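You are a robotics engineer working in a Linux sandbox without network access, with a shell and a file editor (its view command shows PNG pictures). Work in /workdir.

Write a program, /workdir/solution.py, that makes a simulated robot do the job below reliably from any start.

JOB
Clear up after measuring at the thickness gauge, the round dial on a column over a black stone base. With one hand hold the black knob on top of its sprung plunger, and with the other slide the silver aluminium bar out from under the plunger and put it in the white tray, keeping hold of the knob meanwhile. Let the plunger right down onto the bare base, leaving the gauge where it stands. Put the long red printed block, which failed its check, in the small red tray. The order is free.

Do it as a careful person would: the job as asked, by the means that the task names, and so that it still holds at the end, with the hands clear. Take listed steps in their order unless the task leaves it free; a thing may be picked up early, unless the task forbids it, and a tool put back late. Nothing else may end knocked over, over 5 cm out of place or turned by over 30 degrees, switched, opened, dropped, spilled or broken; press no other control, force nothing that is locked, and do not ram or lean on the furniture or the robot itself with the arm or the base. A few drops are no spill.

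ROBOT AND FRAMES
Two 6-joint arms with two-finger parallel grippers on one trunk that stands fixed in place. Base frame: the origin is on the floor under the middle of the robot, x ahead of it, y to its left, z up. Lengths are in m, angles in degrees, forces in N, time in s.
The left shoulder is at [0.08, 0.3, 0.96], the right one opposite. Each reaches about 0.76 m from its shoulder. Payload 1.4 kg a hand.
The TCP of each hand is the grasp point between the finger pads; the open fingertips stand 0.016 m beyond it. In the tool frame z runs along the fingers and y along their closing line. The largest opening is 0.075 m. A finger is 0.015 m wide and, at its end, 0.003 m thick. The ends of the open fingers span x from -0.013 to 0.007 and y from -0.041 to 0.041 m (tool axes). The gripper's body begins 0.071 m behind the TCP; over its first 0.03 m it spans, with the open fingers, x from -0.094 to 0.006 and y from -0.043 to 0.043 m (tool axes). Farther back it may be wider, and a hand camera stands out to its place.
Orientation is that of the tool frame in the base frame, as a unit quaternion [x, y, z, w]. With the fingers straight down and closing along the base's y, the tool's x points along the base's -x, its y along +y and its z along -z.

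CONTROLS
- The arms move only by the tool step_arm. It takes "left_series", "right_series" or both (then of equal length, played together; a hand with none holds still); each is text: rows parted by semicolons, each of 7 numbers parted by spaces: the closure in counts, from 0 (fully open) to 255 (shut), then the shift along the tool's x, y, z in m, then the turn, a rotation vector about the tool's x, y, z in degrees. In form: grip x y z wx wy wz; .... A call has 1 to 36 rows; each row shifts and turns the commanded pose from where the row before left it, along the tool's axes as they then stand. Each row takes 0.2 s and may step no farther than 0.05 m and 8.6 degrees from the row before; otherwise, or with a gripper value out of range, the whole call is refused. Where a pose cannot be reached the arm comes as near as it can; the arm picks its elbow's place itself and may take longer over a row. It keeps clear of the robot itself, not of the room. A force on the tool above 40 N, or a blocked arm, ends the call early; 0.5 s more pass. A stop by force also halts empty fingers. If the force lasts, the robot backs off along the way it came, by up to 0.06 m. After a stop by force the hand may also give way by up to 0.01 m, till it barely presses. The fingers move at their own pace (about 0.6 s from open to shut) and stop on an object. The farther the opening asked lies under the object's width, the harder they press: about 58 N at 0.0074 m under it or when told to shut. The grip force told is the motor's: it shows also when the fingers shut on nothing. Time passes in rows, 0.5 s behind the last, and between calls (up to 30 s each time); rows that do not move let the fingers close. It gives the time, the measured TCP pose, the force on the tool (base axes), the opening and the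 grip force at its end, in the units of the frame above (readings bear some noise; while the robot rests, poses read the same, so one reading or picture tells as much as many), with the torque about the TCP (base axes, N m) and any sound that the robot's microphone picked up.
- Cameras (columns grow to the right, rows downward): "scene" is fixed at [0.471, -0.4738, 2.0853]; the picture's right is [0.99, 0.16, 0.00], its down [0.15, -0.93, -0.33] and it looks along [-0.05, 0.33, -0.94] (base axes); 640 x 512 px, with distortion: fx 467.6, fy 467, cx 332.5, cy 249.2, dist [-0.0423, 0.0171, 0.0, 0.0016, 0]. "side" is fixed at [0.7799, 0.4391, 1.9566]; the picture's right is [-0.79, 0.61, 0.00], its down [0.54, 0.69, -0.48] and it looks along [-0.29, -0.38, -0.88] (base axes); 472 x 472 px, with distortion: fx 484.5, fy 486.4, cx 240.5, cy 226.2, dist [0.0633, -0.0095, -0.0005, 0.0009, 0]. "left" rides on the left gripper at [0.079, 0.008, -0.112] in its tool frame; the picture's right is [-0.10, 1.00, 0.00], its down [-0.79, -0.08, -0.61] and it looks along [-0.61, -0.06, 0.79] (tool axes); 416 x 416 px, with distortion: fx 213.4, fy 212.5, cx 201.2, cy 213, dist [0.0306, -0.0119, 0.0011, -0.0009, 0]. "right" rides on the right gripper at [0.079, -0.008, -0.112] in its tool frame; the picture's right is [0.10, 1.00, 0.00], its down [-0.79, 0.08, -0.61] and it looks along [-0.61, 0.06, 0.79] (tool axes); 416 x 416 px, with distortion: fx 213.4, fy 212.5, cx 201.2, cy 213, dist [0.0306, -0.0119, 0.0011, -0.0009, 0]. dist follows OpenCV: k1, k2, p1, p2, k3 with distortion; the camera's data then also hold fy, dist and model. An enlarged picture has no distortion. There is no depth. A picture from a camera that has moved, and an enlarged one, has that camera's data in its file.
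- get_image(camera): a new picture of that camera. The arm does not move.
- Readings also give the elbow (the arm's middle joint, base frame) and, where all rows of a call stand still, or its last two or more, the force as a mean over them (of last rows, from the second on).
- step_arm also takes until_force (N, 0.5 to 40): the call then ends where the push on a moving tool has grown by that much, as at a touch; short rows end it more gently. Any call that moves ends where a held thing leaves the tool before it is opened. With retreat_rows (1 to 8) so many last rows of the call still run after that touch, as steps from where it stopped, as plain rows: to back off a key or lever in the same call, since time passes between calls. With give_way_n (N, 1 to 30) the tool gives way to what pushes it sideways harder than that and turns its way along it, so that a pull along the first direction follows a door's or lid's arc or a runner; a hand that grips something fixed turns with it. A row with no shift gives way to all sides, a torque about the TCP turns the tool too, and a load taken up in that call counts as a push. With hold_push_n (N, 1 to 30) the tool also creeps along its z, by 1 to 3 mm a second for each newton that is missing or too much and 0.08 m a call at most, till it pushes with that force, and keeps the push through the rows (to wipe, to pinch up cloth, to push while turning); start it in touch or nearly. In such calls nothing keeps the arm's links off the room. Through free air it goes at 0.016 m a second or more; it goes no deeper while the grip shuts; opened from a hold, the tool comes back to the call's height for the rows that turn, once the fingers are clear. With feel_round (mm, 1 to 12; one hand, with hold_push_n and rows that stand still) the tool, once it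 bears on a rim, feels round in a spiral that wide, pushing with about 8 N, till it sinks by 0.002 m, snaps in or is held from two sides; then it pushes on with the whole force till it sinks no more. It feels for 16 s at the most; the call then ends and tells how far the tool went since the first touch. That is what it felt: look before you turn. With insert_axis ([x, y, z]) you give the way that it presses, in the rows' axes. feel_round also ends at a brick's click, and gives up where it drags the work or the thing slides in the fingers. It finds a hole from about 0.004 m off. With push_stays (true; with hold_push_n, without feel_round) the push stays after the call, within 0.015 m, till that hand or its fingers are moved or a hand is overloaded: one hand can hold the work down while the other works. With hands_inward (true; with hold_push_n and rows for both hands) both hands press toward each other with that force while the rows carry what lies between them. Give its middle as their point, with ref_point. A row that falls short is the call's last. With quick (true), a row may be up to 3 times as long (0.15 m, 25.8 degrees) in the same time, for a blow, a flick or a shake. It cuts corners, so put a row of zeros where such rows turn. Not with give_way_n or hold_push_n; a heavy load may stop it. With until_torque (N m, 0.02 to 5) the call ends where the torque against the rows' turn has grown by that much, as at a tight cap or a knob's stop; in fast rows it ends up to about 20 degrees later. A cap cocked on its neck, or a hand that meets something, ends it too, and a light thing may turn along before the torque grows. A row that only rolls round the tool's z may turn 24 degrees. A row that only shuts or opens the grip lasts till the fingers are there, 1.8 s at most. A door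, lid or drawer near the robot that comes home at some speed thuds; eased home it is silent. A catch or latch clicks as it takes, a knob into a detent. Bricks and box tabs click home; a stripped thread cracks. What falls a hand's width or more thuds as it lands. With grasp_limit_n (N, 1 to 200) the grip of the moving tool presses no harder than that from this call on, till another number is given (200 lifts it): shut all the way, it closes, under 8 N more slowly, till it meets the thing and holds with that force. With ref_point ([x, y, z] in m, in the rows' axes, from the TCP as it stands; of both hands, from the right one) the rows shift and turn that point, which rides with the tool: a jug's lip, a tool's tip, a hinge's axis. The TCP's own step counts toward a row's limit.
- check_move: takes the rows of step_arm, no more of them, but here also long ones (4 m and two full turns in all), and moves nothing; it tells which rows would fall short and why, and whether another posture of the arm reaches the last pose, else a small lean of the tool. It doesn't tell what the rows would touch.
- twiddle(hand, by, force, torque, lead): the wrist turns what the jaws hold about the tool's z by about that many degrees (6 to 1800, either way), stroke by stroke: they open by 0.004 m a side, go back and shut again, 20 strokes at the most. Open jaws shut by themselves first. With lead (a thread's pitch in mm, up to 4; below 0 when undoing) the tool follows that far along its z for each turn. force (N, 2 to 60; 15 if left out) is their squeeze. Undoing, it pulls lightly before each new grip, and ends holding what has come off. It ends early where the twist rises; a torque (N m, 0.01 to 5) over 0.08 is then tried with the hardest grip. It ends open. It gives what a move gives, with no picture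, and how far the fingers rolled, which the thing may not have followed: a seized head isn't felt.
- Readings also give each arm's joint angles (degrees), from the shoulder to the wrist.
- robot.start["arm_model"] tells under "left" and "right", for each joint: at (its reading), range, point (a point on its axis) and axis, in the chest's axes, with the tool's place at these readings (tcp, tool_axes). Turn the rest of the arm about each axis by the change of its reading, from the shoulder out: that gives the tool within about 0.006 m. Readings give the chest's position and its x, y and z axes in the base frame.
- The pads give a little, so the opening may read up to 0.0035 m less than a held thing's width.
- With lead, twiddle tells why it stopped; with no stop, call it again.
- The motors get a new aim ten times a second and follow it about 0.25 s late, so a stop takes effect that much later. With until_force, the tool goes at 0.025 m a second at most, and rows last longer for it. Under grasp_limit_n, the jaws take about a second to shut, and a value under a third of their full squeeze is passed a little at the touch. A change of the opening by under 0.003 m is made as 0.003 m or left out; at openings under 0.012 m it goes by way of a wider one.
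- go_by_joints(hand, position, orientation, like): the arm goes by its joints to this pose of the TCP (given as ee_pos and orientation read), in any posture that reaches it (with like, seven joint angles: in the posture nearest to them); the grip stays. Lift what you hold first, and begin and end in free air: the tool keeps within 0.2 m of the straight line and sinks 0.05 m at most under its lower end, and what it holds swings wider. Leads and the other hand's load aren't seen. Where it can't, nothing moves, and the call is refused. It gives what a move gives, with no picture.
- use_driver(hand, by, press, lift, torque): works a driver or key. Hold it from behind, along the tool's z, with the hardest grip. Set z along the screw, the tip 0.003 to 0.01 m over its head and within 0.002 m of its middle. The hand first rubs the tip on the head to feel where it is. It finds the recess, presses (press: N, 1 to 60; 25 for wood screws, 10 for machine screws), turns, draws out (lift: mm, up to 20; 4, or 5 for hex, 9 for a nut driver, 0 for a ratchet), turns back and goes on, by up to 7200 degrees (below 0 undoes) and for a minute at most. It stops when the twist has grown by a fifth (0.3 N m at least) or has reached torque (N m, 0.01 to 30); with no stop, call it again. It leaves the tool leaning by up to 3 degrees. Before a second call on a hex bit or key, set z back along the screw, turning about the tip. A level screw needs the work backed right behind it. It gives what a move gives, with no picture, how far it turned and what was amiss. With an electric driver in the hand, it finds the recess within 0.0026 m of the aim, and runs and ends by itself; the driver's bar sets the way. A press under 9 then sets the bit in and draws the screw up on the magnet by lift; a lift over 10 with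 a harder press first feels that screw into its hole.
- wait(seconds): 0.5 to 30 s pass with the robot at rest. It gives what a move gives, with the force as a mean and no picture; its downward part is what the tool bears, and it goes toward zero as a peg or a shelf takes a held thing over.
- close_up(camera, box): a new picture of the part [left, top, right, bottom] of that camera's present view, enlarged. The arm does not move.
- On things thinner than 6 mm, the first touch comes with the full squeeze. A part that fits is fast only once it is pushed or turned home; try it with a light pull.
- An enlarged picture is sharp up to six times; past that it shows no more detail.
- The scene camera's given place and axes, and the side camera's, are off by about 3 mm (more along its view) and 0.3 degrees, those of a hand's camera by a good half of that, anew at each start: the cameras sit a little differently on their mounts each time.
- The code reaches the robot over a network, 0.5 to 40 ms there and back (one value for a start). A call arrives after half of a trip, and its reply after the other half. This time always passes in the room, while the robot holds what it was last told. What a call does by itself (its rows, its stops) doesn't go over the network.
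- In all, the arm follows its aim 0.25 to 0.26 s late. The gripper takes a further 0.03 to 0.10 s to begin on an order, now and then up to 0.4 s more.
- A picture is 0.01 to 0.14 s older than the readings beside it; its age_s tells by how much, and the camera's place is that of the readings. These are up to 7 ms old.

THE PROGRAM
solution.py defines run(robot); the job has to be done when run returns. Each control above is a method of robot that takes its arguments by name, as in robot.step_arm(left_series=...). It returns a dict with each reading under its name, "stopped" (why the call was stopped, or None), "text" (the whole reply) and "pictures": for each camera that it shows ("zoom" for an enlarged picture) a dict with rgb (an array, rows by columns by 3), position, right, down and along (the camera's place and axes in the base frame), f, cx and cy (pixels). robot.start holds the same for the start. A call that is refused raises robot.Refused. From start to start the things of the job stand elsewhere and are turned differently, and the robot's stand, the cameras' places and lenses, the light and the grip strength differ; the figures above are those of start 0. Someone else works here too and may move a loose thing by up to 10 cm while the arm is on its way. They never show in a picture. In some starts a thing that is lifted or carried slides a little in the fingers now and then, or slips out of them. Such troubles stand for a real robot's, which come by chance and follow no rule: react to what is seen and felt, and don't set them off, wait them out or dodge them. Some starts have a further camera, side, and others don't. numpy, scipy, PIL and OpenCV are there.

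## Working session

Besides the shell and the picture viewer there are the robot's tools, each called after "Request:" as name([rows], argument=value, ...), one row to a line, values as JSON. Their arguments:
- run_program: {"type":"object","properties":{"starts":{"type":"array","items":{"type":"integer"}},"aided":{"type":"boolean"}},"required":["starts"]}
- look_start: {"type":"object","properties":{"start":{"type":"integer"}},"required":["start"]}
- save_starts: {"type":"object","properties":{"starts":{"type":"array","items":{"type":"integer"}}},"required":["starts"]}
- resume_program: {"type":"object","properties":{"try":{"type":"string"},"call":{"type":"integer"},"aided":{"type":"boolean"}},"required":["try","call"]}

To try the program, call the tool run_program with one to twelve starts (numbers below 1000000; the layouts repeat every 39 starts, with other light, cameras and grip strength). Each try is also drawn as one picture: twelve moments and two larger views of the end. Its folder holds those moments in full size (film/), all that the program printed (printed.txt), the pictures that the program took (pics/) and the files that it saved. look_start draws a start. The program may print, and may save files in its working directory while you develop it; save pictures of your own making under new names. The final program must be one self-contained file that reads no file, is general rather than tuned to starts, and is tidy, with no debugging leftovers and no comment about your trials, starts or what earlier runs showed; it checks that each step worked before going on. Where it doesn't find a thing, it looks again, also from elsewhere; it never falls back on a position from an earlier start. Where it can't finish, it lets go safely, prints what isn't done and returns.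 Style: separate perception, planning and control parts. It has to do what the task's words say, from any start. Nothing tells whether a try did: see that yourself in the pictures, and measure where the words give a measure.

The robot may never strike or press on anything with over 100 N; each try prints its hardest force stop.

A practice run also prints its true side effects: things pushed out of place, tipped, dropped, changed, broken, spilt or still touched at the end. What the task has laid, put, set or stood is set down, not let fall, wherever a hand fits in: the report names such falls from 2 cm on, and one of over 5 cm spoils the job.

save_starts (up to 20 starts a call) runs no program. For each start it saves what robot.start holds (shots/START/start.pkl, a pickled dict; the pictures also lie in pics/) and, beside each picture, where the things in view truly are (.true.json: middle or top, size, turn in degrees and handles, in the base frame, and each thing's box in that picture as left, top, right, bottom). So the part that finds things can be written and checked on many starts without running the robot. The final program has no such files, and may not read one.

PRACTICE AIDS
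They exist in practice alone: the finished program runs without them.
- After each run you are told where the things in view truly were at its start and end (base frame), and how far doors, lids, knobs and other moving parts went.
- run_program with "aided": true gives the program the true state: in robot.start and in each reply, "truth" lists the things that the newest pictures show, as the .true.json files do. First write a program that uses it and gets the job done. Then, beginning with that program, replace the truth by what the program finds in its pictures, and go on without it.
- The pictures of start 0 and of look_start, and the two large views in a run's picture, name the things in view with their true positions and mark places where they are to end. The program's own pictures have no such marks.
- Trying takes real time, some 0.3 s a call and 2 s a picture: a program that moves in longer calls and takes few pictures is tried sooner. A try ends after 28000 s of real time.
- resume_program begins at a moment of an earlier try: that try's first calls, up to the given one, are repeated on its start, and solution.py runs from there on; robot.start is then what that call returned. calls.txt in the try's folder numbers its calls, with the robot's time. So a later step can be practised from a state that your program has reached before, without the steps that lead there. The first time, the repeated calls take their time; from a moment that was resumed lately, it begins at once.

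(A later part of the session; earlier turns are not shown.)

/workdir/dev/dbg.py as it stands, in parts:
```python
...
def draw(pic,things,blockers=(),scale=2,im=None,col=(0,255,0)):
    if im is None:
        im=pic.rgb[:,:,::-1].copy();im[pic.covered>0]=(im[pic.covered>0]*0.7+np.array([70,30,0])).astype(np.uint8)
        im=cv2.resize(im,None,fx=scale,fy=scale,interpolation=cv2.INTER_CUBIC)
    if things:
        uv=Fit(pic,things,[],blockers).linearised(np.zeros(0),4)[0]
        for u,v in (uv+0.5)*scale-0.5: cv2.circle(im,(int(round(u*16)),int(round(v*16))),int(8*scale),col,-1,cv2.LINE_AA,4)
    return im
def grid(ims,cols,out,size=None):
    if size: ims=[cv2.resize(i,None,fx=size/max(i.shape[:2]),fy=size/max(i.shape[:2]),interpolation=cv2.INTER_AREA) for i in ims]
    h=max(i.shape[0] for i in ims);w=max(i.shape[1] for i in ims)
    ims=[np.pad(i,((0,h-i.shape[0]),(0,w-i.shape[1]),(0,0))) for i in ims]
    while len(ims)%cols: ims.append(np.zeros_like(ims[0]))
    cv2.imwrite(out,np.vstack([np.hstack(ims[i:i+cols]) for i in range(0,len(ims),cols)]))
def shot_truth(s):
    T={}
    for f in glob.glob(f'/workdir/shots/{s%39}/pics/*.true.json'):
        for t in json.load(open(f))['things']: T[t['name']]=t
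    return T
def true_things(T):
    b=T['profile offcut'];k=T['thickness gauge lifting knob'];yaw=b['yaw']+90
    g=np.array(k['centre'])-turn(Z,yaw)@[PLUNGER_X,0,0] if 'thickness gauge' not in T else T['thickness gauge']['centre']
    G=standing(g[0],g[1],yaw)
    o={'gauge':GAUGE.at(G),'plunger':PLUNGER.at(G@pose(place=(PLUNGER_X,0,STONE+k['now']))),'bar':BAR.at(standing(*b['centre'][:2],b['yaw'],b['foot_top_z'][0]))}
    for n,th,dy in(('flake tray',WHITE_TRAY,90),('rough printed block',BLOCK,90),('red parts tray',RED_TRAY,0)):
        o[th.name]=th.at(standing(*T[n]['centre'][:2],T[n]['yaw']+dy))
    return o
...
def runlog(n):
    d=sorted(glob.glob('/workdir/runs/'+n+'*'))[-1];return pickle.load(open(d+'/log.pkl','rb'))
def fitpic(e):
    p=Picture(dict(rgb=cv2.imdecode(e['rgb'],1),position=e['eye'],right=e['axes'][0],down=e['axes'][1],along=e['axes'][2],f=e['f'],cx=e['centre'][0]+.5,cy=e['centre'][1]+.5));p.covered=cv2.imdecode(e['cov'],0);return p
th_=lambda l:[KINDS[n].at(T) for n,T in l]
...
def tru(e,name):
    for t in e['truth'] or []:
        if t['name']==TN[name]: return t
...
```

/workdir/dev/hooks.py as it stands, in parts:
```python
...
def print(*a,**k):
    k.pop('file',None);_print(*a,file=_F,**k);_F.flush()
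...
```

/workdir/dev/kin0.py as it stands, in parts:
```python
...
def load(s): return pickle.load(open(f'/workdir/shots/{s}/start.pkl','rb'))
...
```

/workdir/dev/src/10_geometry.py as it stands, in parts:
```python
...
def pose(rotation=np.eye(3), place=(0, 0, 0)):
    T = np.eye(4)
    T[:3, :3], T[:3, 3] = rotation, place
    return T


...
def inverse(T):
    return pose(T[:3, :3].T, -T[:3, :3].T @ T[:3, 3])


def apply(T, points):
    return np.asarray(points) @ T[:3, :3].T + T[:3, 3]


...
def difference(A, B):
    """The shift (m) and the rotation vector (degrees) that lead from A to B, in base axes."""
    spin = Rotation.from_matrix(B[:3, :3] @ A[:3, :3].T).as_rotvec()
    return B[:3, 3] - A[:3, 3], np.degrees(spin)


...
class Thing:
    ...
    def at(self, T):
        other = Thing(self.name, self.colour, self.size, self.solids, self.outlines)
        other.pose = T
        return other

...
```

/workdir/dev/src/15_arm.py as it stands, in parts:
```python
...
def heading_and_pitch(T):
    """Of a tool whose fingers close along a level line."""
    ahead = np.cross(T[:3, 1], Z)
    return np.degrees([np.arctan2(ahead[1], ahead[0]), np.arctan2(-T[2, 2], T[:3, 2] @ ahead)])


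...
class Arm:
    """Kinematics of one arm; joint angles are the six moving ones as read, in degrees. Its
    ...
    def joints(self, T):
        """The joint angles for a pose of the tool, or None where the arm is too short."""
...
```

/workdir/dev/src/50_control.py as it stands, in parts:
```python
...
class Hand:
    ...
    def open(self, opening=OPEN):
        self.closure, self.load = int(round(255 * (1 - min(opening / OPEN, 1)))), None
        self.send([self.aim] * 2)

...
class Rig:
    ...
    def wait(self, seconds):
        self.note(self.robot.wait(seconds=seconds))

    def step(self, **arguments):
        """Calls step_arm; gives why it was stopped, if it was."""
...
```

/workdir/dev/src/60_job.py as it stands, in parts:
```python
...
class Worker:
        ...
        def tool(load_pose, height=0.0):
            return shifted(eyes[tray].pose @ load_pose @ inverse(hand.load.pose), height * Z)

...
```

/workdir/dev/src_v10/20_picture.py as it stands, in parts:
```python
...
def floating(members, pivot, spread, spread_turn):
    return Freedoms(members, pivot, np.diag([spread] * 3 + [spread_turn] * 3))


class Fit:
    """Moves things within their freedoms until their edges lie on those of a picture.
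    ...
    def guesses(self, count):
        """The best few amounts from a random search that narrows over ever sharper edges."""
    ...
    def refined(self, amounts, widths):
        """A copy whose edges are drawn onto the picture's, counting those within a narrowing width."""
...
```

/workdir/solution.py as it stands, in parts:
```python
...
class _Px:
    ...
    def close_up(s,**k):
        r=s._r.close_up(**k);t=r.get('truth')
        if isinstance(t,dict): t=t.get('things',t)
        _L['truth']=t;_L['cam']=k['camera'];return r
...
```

View /workdir/view/a.png

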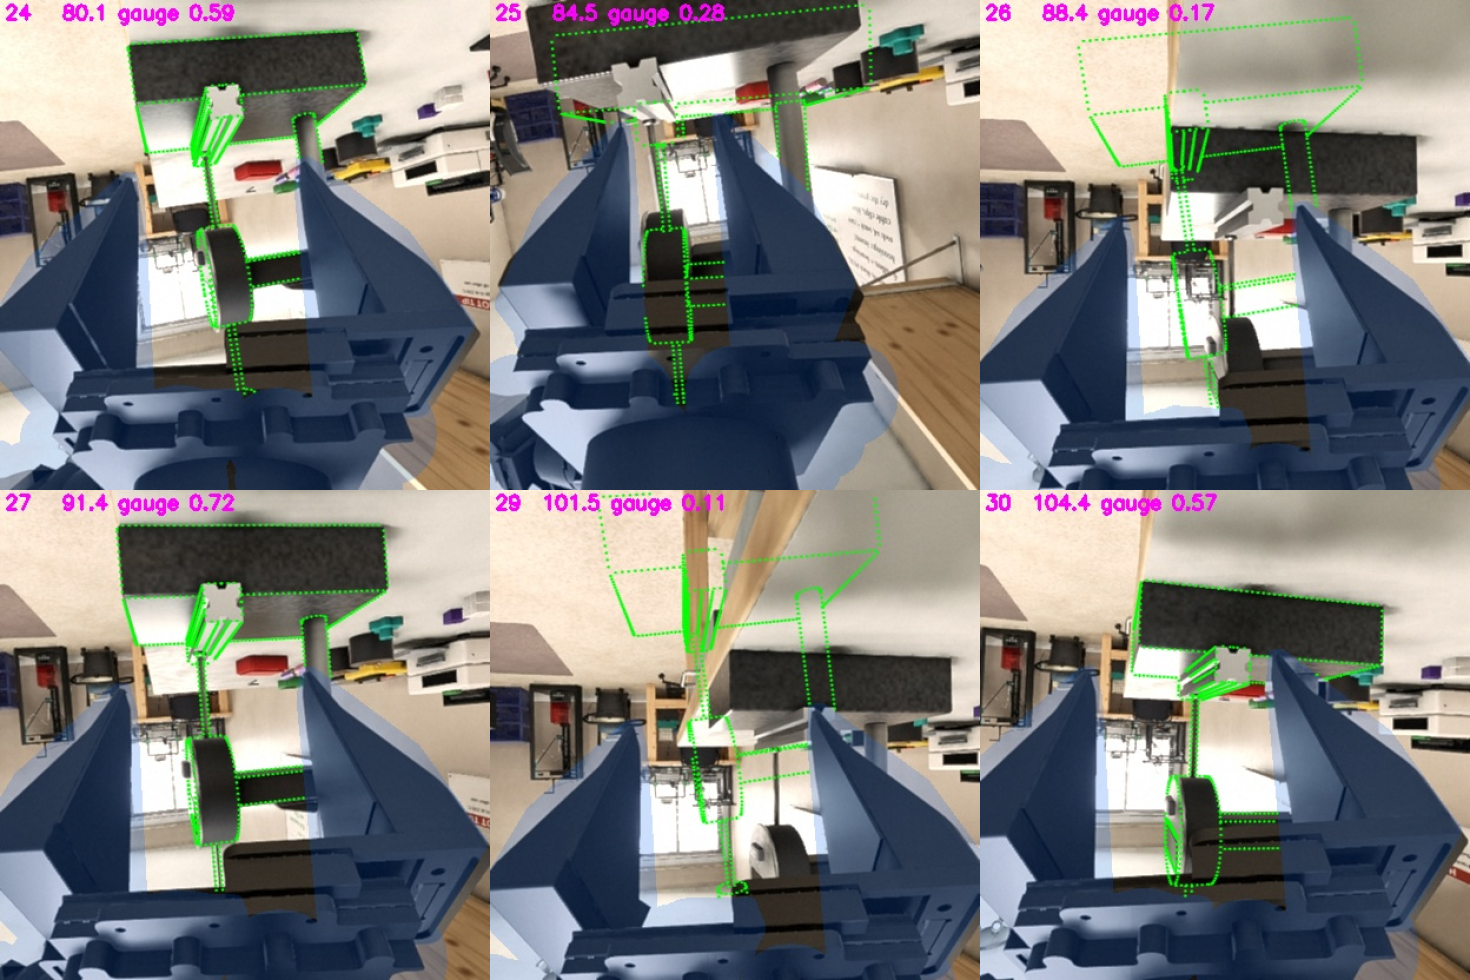

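```bash
cd /workdir/dev; export OMP_NUM_THREADS=1 OPENBLAS_NUM_THREADS=1; cat > t1.py <<'E'
from dbg import *
L=runlog('011_start155')
for f in L['follow']:
    if f[0]=='left' and 74<f[1]<112: print('%.1f'%f[1],len(f[2]),'goal',np.round(f[2][-1],1),'got',np.round(f[3],1),'sag',np.round(f[5],1),f[8])
for k in (24,25,26,27,28,29,30):
    e=L['fits'][k];p,rp,q,o=e['hands']['left']
    print(k,e['t'],'pose',np.round(p[:3,3],3),np.round(heading_and_pitch(p)),'eye',np.round(e['eye'],3),'eye in tool',np.round(apply(inverse(p),e['eye']),3), 'along',np.round(p[:3,:3].T@e['axes'][2],2))
    print('   gauge',np.round(e['start'][0][1][:3,3],3),tru(e,'gauge') and tru(e,'gauge')['centre'])
E
python t1.py; grep -n "" /workdir/runs/011_start155/calls.txt | sed -n 60,85p | cut -c1-200; ls /workdir/runs/011_start155
```

```text
80.1 14 goal [ 12.5  38.   63.2  53.   46.  -55.2] got [ 12.5  38.2  63.3  53.7  46.6 -54.9] sag [ 0.1  0.1 -0.  -0.4 -0.2 -0.2] [-6.4, 1.0, -2.3]
84.5 6 goal [ 12.4  64.   29.7  73.8  34.2 -68.3] got [ 12.6  67.   28.   75.6  34.3 -68.3] sag [-0.  -1.9  1.2 -1.6 -0.4 -0.2] [3.5, -0.8, -1.1]
88.4 5 goal [ 11.2  43.2  58.3  54.8  41.2 -52.8] got [ 11.2  40.9  60.3  52.   40.6 -53.1] sag [-0.1 -0.3 -0.3  0.4  0.1  0. ] [-3.1, -0.4, -3.3]
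91.4 2 goal [ 11.2  43.2  58.3  54.8  41.2 -52.8] got [ 11.2  43.   57.6  55.7  41.  -52.9] sag [-0.1 -0.2  0.2 -0.2  0.2  0.2] [-10.0, 0.6, -2.8]
95.2 5 goal [ 12.1  64.   29.1  74.2  34.5 -67.6] got [ 11.9  64.4  28.9  75.2  35.  -67.1] sag [-0.  -0.5  0.3 -1.  -0.2 -0.2] [3.5, 0.7, 0.9]
98.0 8 goal [  6.4  68.2  19.9  88.   34.  -76.4] got [  6.6  70.2  19.9  87.6  34.1 -76.3] sag [-0.1 -1.9  0.3 -0.7 -0.3 -0.2] [7.1, -0.9, -1.4]
101.5 6 goal [ 10.9  43.2  57.7  55.3  41.5 -52.2] got [ 10.6  40.   59.5  52.9  40.6 -52.6] sag [ 0.1  0.4 -0.9  0.9  0.3  0.1] [-6.8, 1.3, -3.8]
104.4 2 goal [ 10.9  43.2  57.7  55.3  41.5 -52.2] got [ 10.9  43.2  58.4  56.4  41.4 -52.2] sag [ 0.1  0.4 -1.4  0.1  0.4  0.1] [-11.3, 1.0, -4.6]
109.5 6 goal [ 12.4  61.5  33.9  61.3  25.9 -63.5] got [ 12.4  62.2  31.8  61.6  26.4 -63.3] sag [ 0.1 -0.1  0.1 -0.1 -0.  -0.1] [9.9, -0.3, 1.5]
24 80.1 pose [0.533 0.105 0.968] [-78.  41.] eye [0.512 0.241 0.983] eye in tool [ 0.079  0.007 -0.114] along [-0.61 -0.06  0.79]
   gauge [ 0.575 -0.023  0.86 ] [0.58, -0.02, 0.975]
25 84.5 pose [0.548 0.071 0.907] [-92.  35.] eye [0.561 0.209 0.907] eye in tool [ 0.079  0.007 -0.114] along [-0.61 -0.06  0.79]
   gauge [ 0.577 -0.024  0.86 ] [0.58, -0.02, 0.975]
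26 88.4 pose [0.541 0.097 0.981] [-80.  36.] eye [0.523 0.234 0.982] eye in tool [ 0.079  0.007 -0.113] along [-0.61 -0.06  0.79]
   gauge [ 0.577 -0.024  0.86 ] [0.58, -0.02, 0.975]
27 91.4 pose [0.538 0.098 0.972] [-79.  37.] eye [0.52  0.235 0.977] eye in tool [ 0.079  0.007 -0.114] along [-0.61 -0.06  0.79]
   gauge [ 0.577 -0.024  0.86 ] [0.58, -0.02, 0.975]
28 95.2 pose [0.55  0.075 0.923] [-91.  35.] eye [0.559 0.213 0.922] eye in tool [ 0.079  0.007 -0.113] along [-0.61 -0.06  0.79]
   gauge [ 0.577 -0.023  0.86 ] [0.58, -0.02, 0.975]
29 101.5 pose [0.54 0.1  0.99] [-79.  35.] eye [0.52  0.237 0.992] eye in tool [ 0.078  0.007 -0.114] along [-0.61 -0.06  0.79]
   gauge [ 0.577 -0.023  0.86 ] [0.58, -0.02, 0.975]
30 104.4 pose [0.532 0.101 0.962] [-79.  38.] eye [0.513 0.238 0.969] eye in tool [ 0.079  0.008 -0.113] along [-0.61 -0.06  0.79]
   gauge [ 0.577 -0.023  0.86 ] [0.58, -0.02, 0.975]
60:60 69.9 s step_arm
61:61 69.9 s close_up
62:62 75.0 s step_arm
63:63 76.5 s step_arm
64:64 80.1 s step_arm
65:65 80.1 s close_up
66:66 80.2 s close_up
67:67 82.2 s step_arm
68:68 84.5 s step_arm
69:69 84.5 s close_up
70:70 86.6 s step_arm
71:71 88.4 s step_arm
72:72 88.4 s close_up
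73:73 90.2 s step_arm
74:74 91.4 s step_arm
75:75 91.4 s close_up
76:76 93.4 s step_arm
77:77 95.2 s step_arm
78:78 95.2 s close_up
79:79 98.0 s step_arm
80:80 99.5 s step_arm
81:81 101.5 s step_arm
82:82 101.5 s close_up
83:83 103.2 s step_arm
84:84 104.4 s step_arm
85:85 104.4 s close_up
calls.txt
film
film.png
fit000.jpg
fit001.jpg
fit002.jpg
fit003.jpg
fit004.jpg
fit005.jpg
fit006.jpg
fit007.jpg
fit008.jpg
fit009.jpg
fit010.jpg
fit011.jpg
fit012.jpg
fit013.jpg
fit014.jpg
fit015.jpg
fit016.jpg
fit017.jpg
fit018.jpg
fit019.jpg
fit020.jpg
fit021.jpg
fit022.jpg
fit023.jpg
fit024.jpg
fit025.jpg
fit026.jpg
fit027.jpg
fit028.jpg
fit029.jpg
fit030.jpg
fit031.jpg
fit032.jpg
fit033.jpg
fit034.jpg
fit035.jpg
fit036.jpg
log.pkl
log.txt
pics
printed.txt
solution.py
```

```bash
cd /workdir/dev; export OMP_NUM_THREADS=1 OPENBLAS_NUM_THREADS=1; ls /workdir/runs/011_start155/pics | tail -40 | tr '\n' ' '; for f in /workdir/runs/011_start155/pics/*.json; do python -c "
import json,sys
d=json.load(open('$f'));print('$f'[-22:],d.get('age_s'))" ; done | grep -v true| tail -18; cat > t1.py <<'E'
from dbg import *
L=runlog('011_start155')
ims=[]
for k in (25,26,28,29,31,33):
    e=L['fits'][k];p=fitpic(e);ims.append(draw(p,th_(e['start']),scale=1))
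grid(ims,3,'/workdir/view/a.png',490)
E
python t1.py
```

```text
057_zoom.json 057_zoom.png 058_zoom.json 058_zoom.png 064_zoom.json 064_zoom.png 066_zoom.json 066_zoom.png 068_zoom.json 068_zoom.png 072_zoom.json 072_zoom.png 078_zoom.json 078_zoom.png 079_zoom.json 079_zoom.png 082_zoom.json 082_zoom.png 086_zoom.json 086_zoom.png 089_zoom.json 089_zoom.png 093_zoom.json 093_zoom.png 098_zoom.json 098_zoom.png 101_zoom.json 101_zoom.png 105_zoom.json 105_zoom.png 110_zoom.json 110_zoom.png 114_zoom.json 114_zoom.png 117_zoom.json 117_zoom.png 121_zoom.json 121_zoom.png 129_zoom.json 129_zoom.png 155/pics/064_zoom.json 0.038
155/pics/066_zoom.json 0.044
155/pics/068_zoom.json 0.028
155/pics/072_zoom.json 0.028
155/pics/078_zoom.json 0.039
155/pics/079_zoom.json 0.035
155/pics/082_zoom.json 0.028
155/pics/086_zoom.json 0.033
155/pics/089_zoom.json 0.019
155/pics/093_zoom.json 0.035
155/pics/098_zoom.json 0.029
155/pics/101_zoom.json 0.025
155/pics/105_zoom.json 0.039
155/pics/110_zoom.json 0.036
155/pics/114_zoom.json 0.015
155/pics/117_zoom.json 0.03
155/pics/121_zoom.json 0.015
155/pics/129_zoom.json 0.017
```

View /workdir/view/a.png

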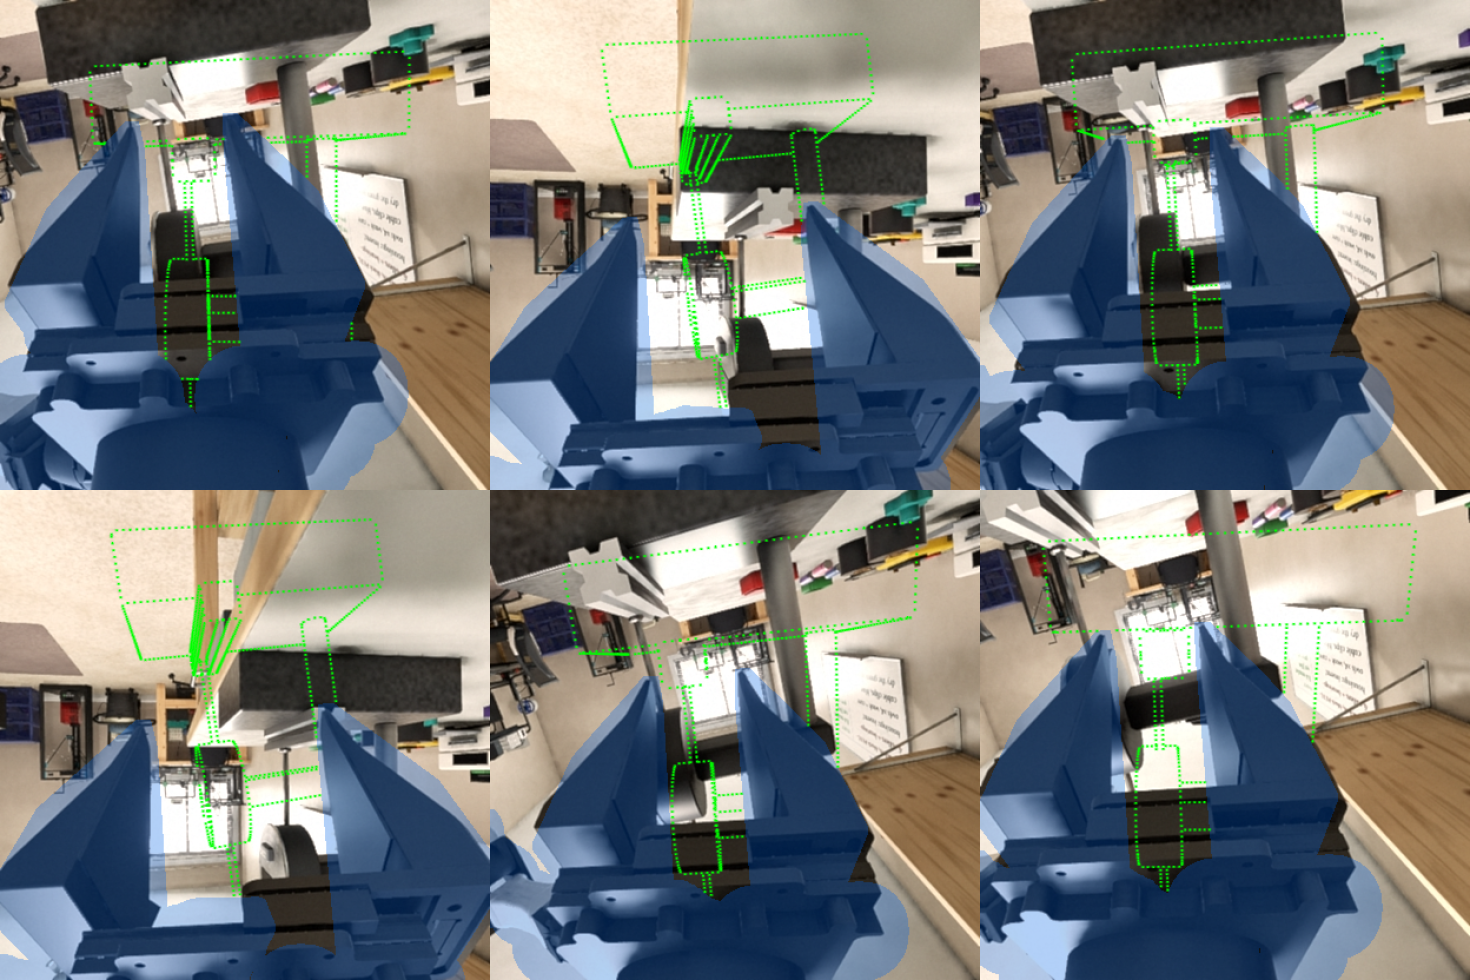

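```bash
cd /workdir/dev; export OMP_NUM_THREADS=1 OPENBLAS_NUM_THREADS=1; cat > t1.py <<'E'
from dbg import *
for d in sorted(glob.glob('/workdir/runs/01[01]_*')):
    n=os.path.basename(d);L=pickle.load(open(d+'/log.pkl','rb'));last={}
    for f in L['follow']:
        e=f[3]-f[2][-1];prev=last.get(f[0]);last[f[0]]=f[3]
        if len(f[2])>=3 and prev is not None and np.abs(e[:3]).max()>1.2:
            print(n[4:],f[0][0],'%.1f'%f[1],len(f[2]),'move',np.round(f[2][-1]-prev),'to',np.round(f[2][-1]),'err',np.round(e,1))
E
python t1.py; cat /workdir/runs/011_start155/pics/082_zoom.json; cat /workdir/runs/011_start155/printed.txt | head -30
```

```text
start0 r 73.9 18 move [ 44. -49.  48. -25. -32. -51.] to [29.  6. 86. 38. 84. -1.] err [-0.3  0.2 -1.4  1.   0.1 -0. ]
start12 r 33.4 5 move [-0.  0. -6.  5. -0. -0.] to [  1.  54.  44.  81.  51. -91.] err [ 0.1 -0.6  1.6 -1.   0.   0.1]
start3 r 75.1 8 move [ 6.  3. -7. 12.  1. 10.] to [  4.  62.  31.  82. 145.  84.] err [-0.1 -1.3  1.5 -1.6 -0.3 -0.7]
start8 r 73.1 7 move [ -0.   1. -10.   9.   0.  -0.] to [ -0.  52.  42.  68. 129.  59.] err [ 0.   1.3 -0.1  1.9 -2.   0. ]
start8 r 104.5 3 move [ 6. -4.  6.  3.  2.  7.] to [  5.  46.  54.  67. 127.  66.] err [-0.1  0.1 -1.3  0.5  0.1 -0.2]
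start8 r 127.3 8 move [ 3. -0. -9. 11.  0.  4.] to [   9.   57.   41.   75.  124. -100.] err [-0.3  0.8  2.1 -0.5 -2.4 -0.1]
start118 r 56.7 4 move [ -5.  -8.  18.  -5.  -8. -11.] to [ 10.  39.  72.  30.  59. -32.] err [ 0.1 -0.3  1.5 -1.1  0.2  0.4]
start118 r 143.0 10 move [-19.  14. -29.  12. -39. -33.] to [ -2.  66.  27.  36.  72. -14.] err [ 0.1 -0.6  1.2 -0.6  0.5  0.3]
start118 l 179.3 14 move [  6.  54. -49.   3. -46. -62.] to [  6.  39.  61.  58.  44. -61.] err [-0.1 -0.7  2.  -0.7  0.4  0.2]
start118 l 217.7 6 move [-3.  2. -7.  8. -1. -5.] to [  6.  58.  37.  80.  38. -80.] err [ 0.1  0.8 -1.5  1.   0.4 -0.3]
start118 l 252.6 6 move [ 0. -2. -5.  7.  0.  0.] to [ 14.  32.  84.  33. 135.  52.] err [ 0.1  1.9  0.9  1.6 -1.5  0.1]
start118 l 273.1 6 move [ 1. -3. -4.  7.  1.  1.] to [ 11.  32.  78.  46. 123.  52.] err [-0.2  1.4  0.7  1.  -0.5 -0. ]
start118 l 290.5 6 move [ 1. -4. -3.  7.  1.  1.] to [ 12.  25.  92.  32. 123.  44.] err [-0.3  0.6  1.5  0.7 -0.7  0.1]
start144 l 123.5 5 move [-3.  2. -5.  7. -0. -5.] to [  6.  57.  37.  79.  40. -84.] err [-0.  -0.7  1.5 -0.9  0.4 -0.1]
start149 l 211.2 7 move [ -0.   1. -10.   9.  -0.  -0.] to [34. 60. 35. 30. 99.  7.] err [ 0.   0.4  1.3  0.8  0.  -0.1]
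start149 l 213.1 4 move [ 0.  2. -5. -4.  0. -1.] to [34. 63. 31. 27. 99.  6.] err [-0.1  1.3 -1.6  1.9 -0.2  0.1]
start153 r 136.8 12 move [ 42. -10.  -9.   9.  18.  23.] to [36. 32. 51. 48. 89. -2.] err [-0.4 -0.7  1.3 -0.4 -0.6 -0.2]
start153 l 192.0 5 move [-3.  2. -6.  7. -1. -5.] to [  0.  55.  40.  83.  38. -89.] err [-0.1 -0.8  1.7 -1.3  0.5  0.2]
start155 l 84.5 6 move [ -0.  26. -34.  20. -12. -13.] to [ 12.  64.  30.  74.  34. -68.] err [ 0.2  3.  -1.7  1.7  0.2  0. ]
start155 l 88.4 5 move [ -1. -24.  30. -21.   7.  16.] to [ 11.  43.  58.  55.  41. -53.] err [ 0.  -2.3  2.  -2.8 -0.6 -0.3]
start155 l 98.0 8 move [-5.  4. -9. 13. -1. -9.] to [  6.  68.  20.  88.  34. -76.] err [ 0.2  2.   0.  -0.4  0.1  0.1]
start155 l 101.5 6 move [  4. -27.  38. -32.   7.  24.] to [ 11.  43.  58.  55.  41. -52.] err [-0.3 -3.3  1.8 -2.3 -0.9 -0.4]
start155 l 109.5 6 move [  2.  18. -25.   5. -16. -11.] to [ 12.  62.  34.  61.  26. -64.] err [ 0.   0.7 -2.1  0.3  0.5  0.2]
start155 l 112.8 11 move [ -5.   7. -16.  19.  -2. -11.] to [  7.  69.  16.  80.  25. -74.] err [ 0.2 -2.1  2.4 -1.8  0.2  0. ]
start155 l 128.2 6 move [  1.  23. -34.  19. -11. -11.] to [ 13.  64.  25.  60.  25. -59.] err [-0.1  1.8 -0.4  1.4  0.4  0.5]
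{"position": [0.5599, 0.2111, 0.8971], "right": [0.9957, -0.0618, -0.0695], "down": [0.0734, 0.0639, 0.9953], "along": [-0.0571, -0.996, 0.0681], "f": 288.5, "cx": 153.3, "cy": 145.7, "age_s": 0.028}  84.5 the gauge is not where it was
  84.5 the left arm has no free way
  88.4 the gauge is not where it was
  95.2 the gauge is not where it was
 101.5 the gauge is not where it was
 109.5 the gauge is not where it was
 120.3 the gauge is not where it was
 120.3 the left arm has no free way
 128.2 the gauge is not where it was
 128.2 the left arm has no free way
NOT DONE putting the bar in the white tray the gauge is not where it was
 136.0 the left arm has no free way
 136.0 the left arm has no free way
 136.0 the left arm has no free way
 136.0 the left arm has no free way
 136.0 the left arm has no free way
 136.0 the left arm has no free way
 136.0 the left arm has no free way
 136.0 the left arm has no free way
 136.0 the left arm has no free way
 136.0 the left arm has no free way
NOT DONE drawing back the left arm the left arm has no free way
```

View /workdir/runs/011_start155/film.png

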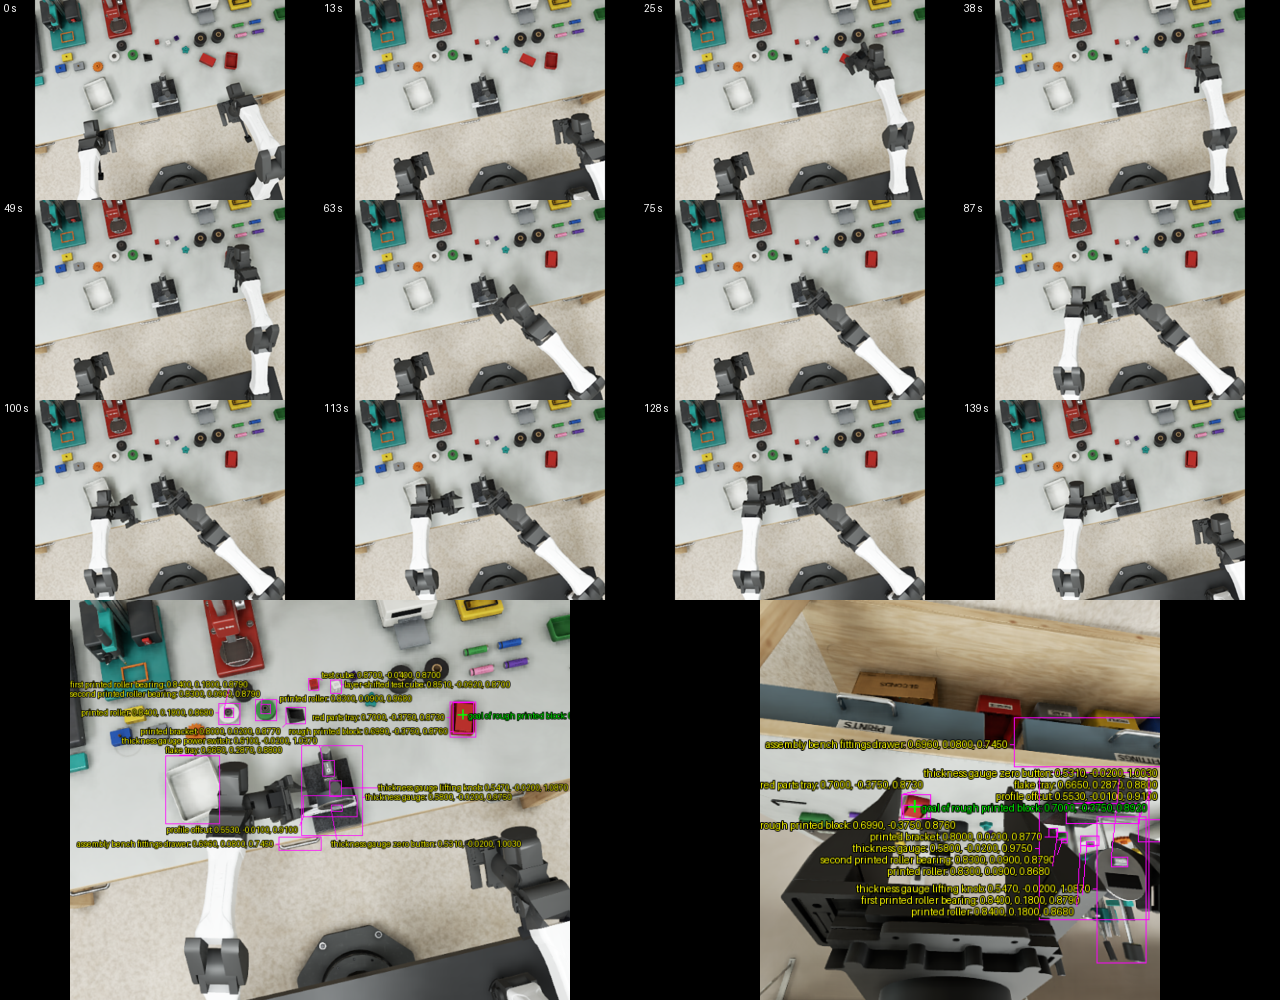

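```bash
cd /workdir/dev; export OMP_NUM_THREADS=1 OPENBLAS_NUM_THREADS=1; cat > t1.py <<'E'
from dbg import *
L=runlog('011_start155')
arm=Arm('left');ims=[]
G=true_things(shot_truth(155))
for k in (24,25,26,27,28,29,31):
    e=L['fits'][k];hp,rp,q,o=e['hands']['left']
    things=[G['gauge'],G['plunger'],G['bar']]
    best=None;rng=np.random.default_rng(0);p=fitpic(e)
    for i in range(150):
        dq=rng.standard_normal(6)*(0.5,4,4,4,1,1)*(i>0)
        M=hp@inverse(arm.tool(q+dq))   # things as seen if the hand were at q+dq
        th=[t.at(M@t.pose) for t in things]
        f=Fit(p,th,[floating(range(3),hp[:3,3],0.008,2)])
        g=f.guesses(1)
        if not len(g): continue
        r=f.refined(g[0],(3,2,1.3))
        s=(r.support*r.seen).sum()/(r.seen.sum()+100)
        if best is None or s>best[0]: best=(s,r)
        if s>0.55: break
    s,r=best;M=r.things[0].pose@inverse(things[0].pose);T=inverse(M)@hp
    print(k,'%.2f'%s,'true-read',np.round(1000*difference(rp,T)[0]),np.round(difference(rp,T)[1],1),'dq',np.round(arm.joints(T)-q,1),'q',np.round(q,1),flush=True)
    ims.append(draw(p,r.things,scale=1))
grid(ims,4,'/workdir/view/a.png',360)
E
timeout 500 python t1.py
```

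```text
24 0.55 true-read [-5.  1.  7.] [ 0.7 -5.6 -0.1] dq [ 0.6 -6.4  9.7 -8.4  1.9 -0.4] q [ 12.5  38.2  63.3  53.7  46.6 -54.9]
25 0.52 true-read [12. -5. 44.] [ -0.6 -13.1  -0.2] dq [  0.8 -14.6  18.9 -17.1   2.5  -0.1] q [ 12.6  67.   28.   75.6  34.3 -68.3]
26 0.53 true-read [-30.   7. -34.] [ 3.4  1.9 -1.9] dq [ 0.7 -4.  12.3 -3.1  2.2 -3.5] q [ 11.2  40.9  60.3  52.   40.6 -53.1]
27 0.64 true-read [-6. -2.  6.] [ 0.9 -5.7 -0.5] dq [ 0.9 -6.6 10.4 -8.6  2.  -0.8] q [ 11.2  43.   57.6  55.7  41.  -52.9]
28 0.52 true-read [ 8. -3. 33.] [ -0.1 -10.9   0.1] dq [  0.7 -13.4  18.7 -16.1   2.3   0.1] q [ 11.9  64.4  28.9  75.2  35.  -67.1]
29 0.49 true-read [-63.  12. -54.] [ 3.   1.9 -0.6] dq [  0.8 -12.3  30.  -14.2   2.4  -1.5] q [ 10.6  40.   59.5  52.9  40.6 -52.6]
31 0.54 true-read [-2. -2. 21.] [-0.1 -9.   0.6] dq [  0.7 -12.9  20.9 -17.2   2.2   0.5] q [ 12.4  62.2  31.8  61.6  26.4 -63.3]
```

View /workdir/view/a.png

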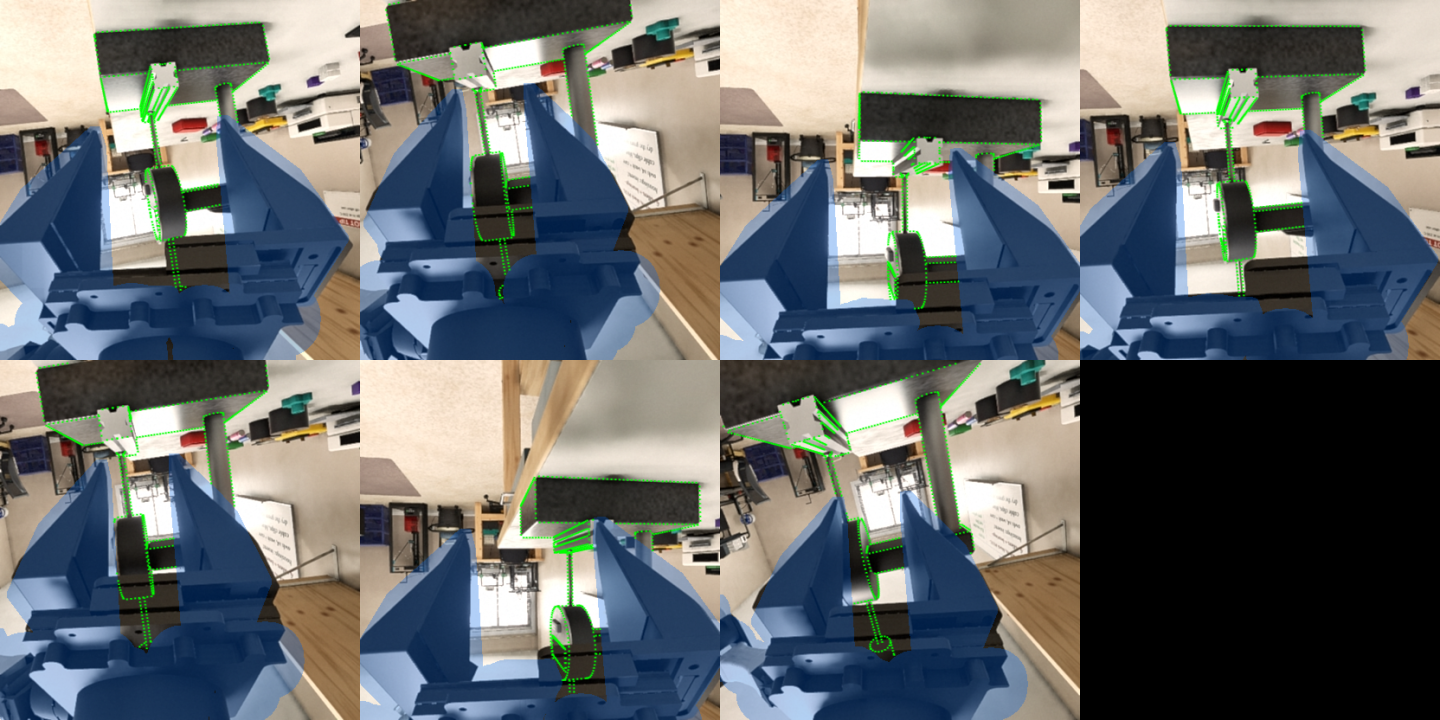

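```bash
cd /workdir/dev; export OMP_NUM_THREADS=1 OPENBLAS_NUM_THREADS=1; cat > t1.py <<'E'
from dbg import *
L=runlog('011_start155');arm=Arm('left')
for f in L['follow']:
    if f[0]=='left' and 82<f[1]<103:
        print('%.1f'%f[1])
        for q in f[2]: print('   ',np.round(q,1),np.round(arm.tool(q)[:3,3],3))
        print('got',np.round(f[3],1),np.round(arm.tool(f[3])[:3,3],3))
E
python t1.py; cd /workdir/runs/011_start155/pics; for n in 078 079 082 086 089 093 098 101; do cat ${n}_zoom.json; echo; done
```

```text
84.5
    [ 12.4  40.3  60.6  54.5  45.4 -56. ] [0.54  0.101 0.966]
    [ 12.4  44.6  55.   58.   43.3 -58.3] [0.545 0.095 0.958]
    [ 12.4  51.1  46.5  63.3  40.3 -61.6] [0.551 0.088 0.947]
    [ 12.4  57.5  38.1  68.6  37.2 -65. ] [0.555 0.08  0.934]
    [ 12.4  61.8  32.5  72.1  35.2 -67.2] [0.556 0.076 0.925]
    [ 12.4  64.   29.7  73.8  34.2 -68.3] [0.556 0.074 0.92 ]
got [ 12.6  67.   28.   75.6  34.3 -68.3] [0.552 0.073 0.9  ]
88.4
    [ 12.4  62.2  33.2  71.   35.1 -66.7] [0.557 0.075 0.919]
    [ 12.1  57.5  39.4  66.9  36.6 -63.2] [0.556 0.081 0.93 ]
    [ 11.6  50.3  48.9  60.9  38.9 -58. ] [0.551 0.091 0.946]
    [ 11.3  45.6  55.1  56.8  40.4 -54.5] [0.546 0.097 0.955]
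    [ 11.2  43.2  58.3  54.8  41.2 -52.8] [0.543 0.1   0.959]
got [ 11.2  40.9  60.3  52.   40.6 -53.1] [0.545 0.098 0.972]
91.4
    [ 11.2  42.1  59.3  53.7  40.9 -52.9] [0.543 0.1   0.965]
    [ 11.2  43.2  58.3  54.8  41.2 -52.8] [0.543 0.1   0.959]
got [ 11.2  43.   57.6  55.7  41.  -52.9] [0.542 0.1   0.964]
95.2
    [ 11.3  45.3  54.5  57.6  40.2 -54.4] [0.545 0.097 0.96 ]
    [ 11.5  50.   48.2  61.8  38.8 -57.7] [0.551 0.092 0.952]
    [ 11.8  57.   38.6  68.   36.6 -62.6] [0.556 0.084 0.938]
    [ 12.   61.7  32.3  72.1  35.2 -65.9] [0.557 0.079 0.927]
    [ 12.1  64.   29.1  74.2  34.5 -67.6] [0.558 0.077 0.922]
got [ 11.9  64.4  28.9  75.2  35.  -67.1] [0.555 0.08  0.918]
98.0
    [ 11.6  64.4  28.7  75.7  34.9 -67.7] [0.555 0.083 0.918]
    [ 10.9  64.5  28.3  77.   34.7 -68.8] [0.555 0.089 0.919]
    [  9.9  64.8  27.5  78.9  34.5 -70.5] [0.555 0.098 0.92 ]
    [  8.9  65.4  26.1  81.1  34.3 -72.2] [0.555 0.108 0.921]
    [  7.9  66.1  24.4  83.5  34.2 -73.9] [0.556 0.116 0.922]
    [  7.1  67.1  22.2  85.8  34.1 -75.3] [0.556 0.124 0.923]
    [  6.7  67.8  20.6  87.2  34.  -76. ] [0.556 0.127 0.924]
    [  6.4  68.2  19.9  88.   34.  -76.4] [0.556 0.129 0.924]
got [  6.6  70.2  19.9  87.6  34.1 -76.3] [0.555 0.128 0.906]
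101.5
    [  6.9  67.5  21.7  85.1  34.6 -74.3] [0.559 0.126 0.921]
    [  7.6  63.1  28.2  79.7  35.9 -70.3] [0.56  0.122 0.929]
    [  8.7  56.5  38.1  71.5  37.7 -64.2] [0.558 0.115 0.941]
    [  9.8  49.8  47.9  63.4  39.6 -58.2] [0.553 0.109 0.952]
    [ 10.5  45.4  54.4  58.   40.8 -54.2] [0.548 0.105 0.958]
    [ 10.9  43.2  57.7  55.3  41.5 -52.2] [0.544 0.103 0.962]
got [ 10.6  40.   59.5  52.9  40.6 -52.6] [0.546 0.104 0.984]
{"position": [0.5121, 0.2405, 0.9822], "right": [0.9873, 0.1487, 0.0557], "down": [-0.0458, -0.0693, 0.9965], "along": [0.1521, -0.9864, -0.0616], "f": 427.8, "cx": 207.0, "cy": 194.4, "age_s": 0.039}
{"position": [0.5121, 0.2405, 0.9822], "right": [0.9873, 0.1487, 0.0557], "down": [-0.0459, -0.0693, 0.9965], "along": [0.1521, -0.9864, -0.0616], "f": 281.0, "cx": 182.9, "cy": 184.7, "age_s": 0.035}
{"position": [0.5599, 0.2111, 0.8971], "right": [0.9957, -0.0618, -0.0695], "down": [0.0734, 0.0639, 0.9953], "along": [-0.0571, -0.996, 0.0681], "f": 288.5, "cx": 153.3, "cy": 145.7, "age_s": 0.028}
{"position": [0.5243, 0.2346, 0.9726], "right": [0.9884, 0.1488, 0.0302], "down": [-0.0357, 0.0344, 0.9988], "along": [0.1476, -0.9882, 0.0393], "f": 293.3, "cx": 193.7, "cy": 223.8, "age_s": 0.033}
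{"position": [0.5209, 0.2363, 0.9681], "right": [0.988, 0.1532, -0.0197], "down": [0.0171, 0.018, 0.9997], "along": [0.1535, -0.988, 0.0152], "f": 299.3, "cx": 181.3, "cy": 204.9, "age_s": 0.019}
{"position": [0.56, 0.2175, 0.9147], "right": [0.9981, -0.0362, -0.05], "down": [0.0521, 0.0607, 0.9968], "along": [-0.0331, -0.9975, 0.0624], "f": 287.5, "cx": 159.3, "cy": 155.9, "age_s": 0.035}
{"position": [0.5229, 0.2398, 0.9848], "right": [0.9855, 0.1652, 0.0389], "down": [-0.0457, 0.0372, 0.9983], "along": [0.1635, -0.9855, 0.0442], "f": 296.2, "cx": 197.0, "cy": 236.8, "age_s": 0.029}
{"position": [0.5148, 0.2405, 0.9629], "right": [0.9837, 0.1706, -0.0564], "down": [0.0558, 0.008, 0.9984], "along": [0.1708, -0.9854, -0.0016], "f": 305.4, "cx": 170.2, "cy": 190.9, "age_s": 0.025}
```

```bash
cd /workdir/dev; cat src/1*.py src/50_control.py > ../solution.py; cat >> ../solution.py <<'E'

import time,pickle
def run(robot):
    arm=Arm('left');R=robot.start
    q0=np.delete(R['left_joint angles'],2);print('start',q0)
    aim=[arm.tool(np.array([12.5,38.,63.2,53.,46.,-55.2]))]
    def go(qs):
        rows=[]
        for q in qs:
            T=arm.tool(np.array(q));step=inverse(aim[0])@T;aim[0]=T
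            rows.append("119 %.5f %.5f %.5f %.3f %.3f %.3f"%(*step[:3,3],*np.degrees(Rotation.from_matrix(step[:3,:3]).as_rotvec())))
        r=robot.step_arm(left_series=';'.join(rows));print(r['text'][:900]);return r
    out=[]
    def pics(n):
        for i in range(n):
            r=robot.close_up(camera='left',box=[60,60,356,356]);z=r['pictures']['zoom'];out.append(z)
            print(r.get('t'),z['position'],z.get('age_s'),r.get('left_joint angles'));time.sleep(0.12)
    down=[[12.4,39,62,53.7,45.7,-55.6],[12.4,40.3,60.6,54.5,45.4,-56.],[12.4,44.6,55.,58.,43.3,-58.3],[12.4,51.1,46.5,63.3,40.3,-61.6],[12.4,57.5,38.1,68.6,37.2,-65.],[12.4,61.8,32.5,72.1,35.2,-67.2],[12.4,64.,29.7,73.8,34.2,-68.3]]
    go(down);pics(8)
    r=robot.wait(seconds=1);print(r['left_joint angles'],r['left_ee_pos']);pics(1)
    go(down[::-1]);pics(8)
    r=robot.wait(seconds=1);print(r['left_joint angles'],r['left_ee_pos']);pics(1)
    pickle.dump(out,open('out.pkl','wb'))
E
```

```text
(no output)
```

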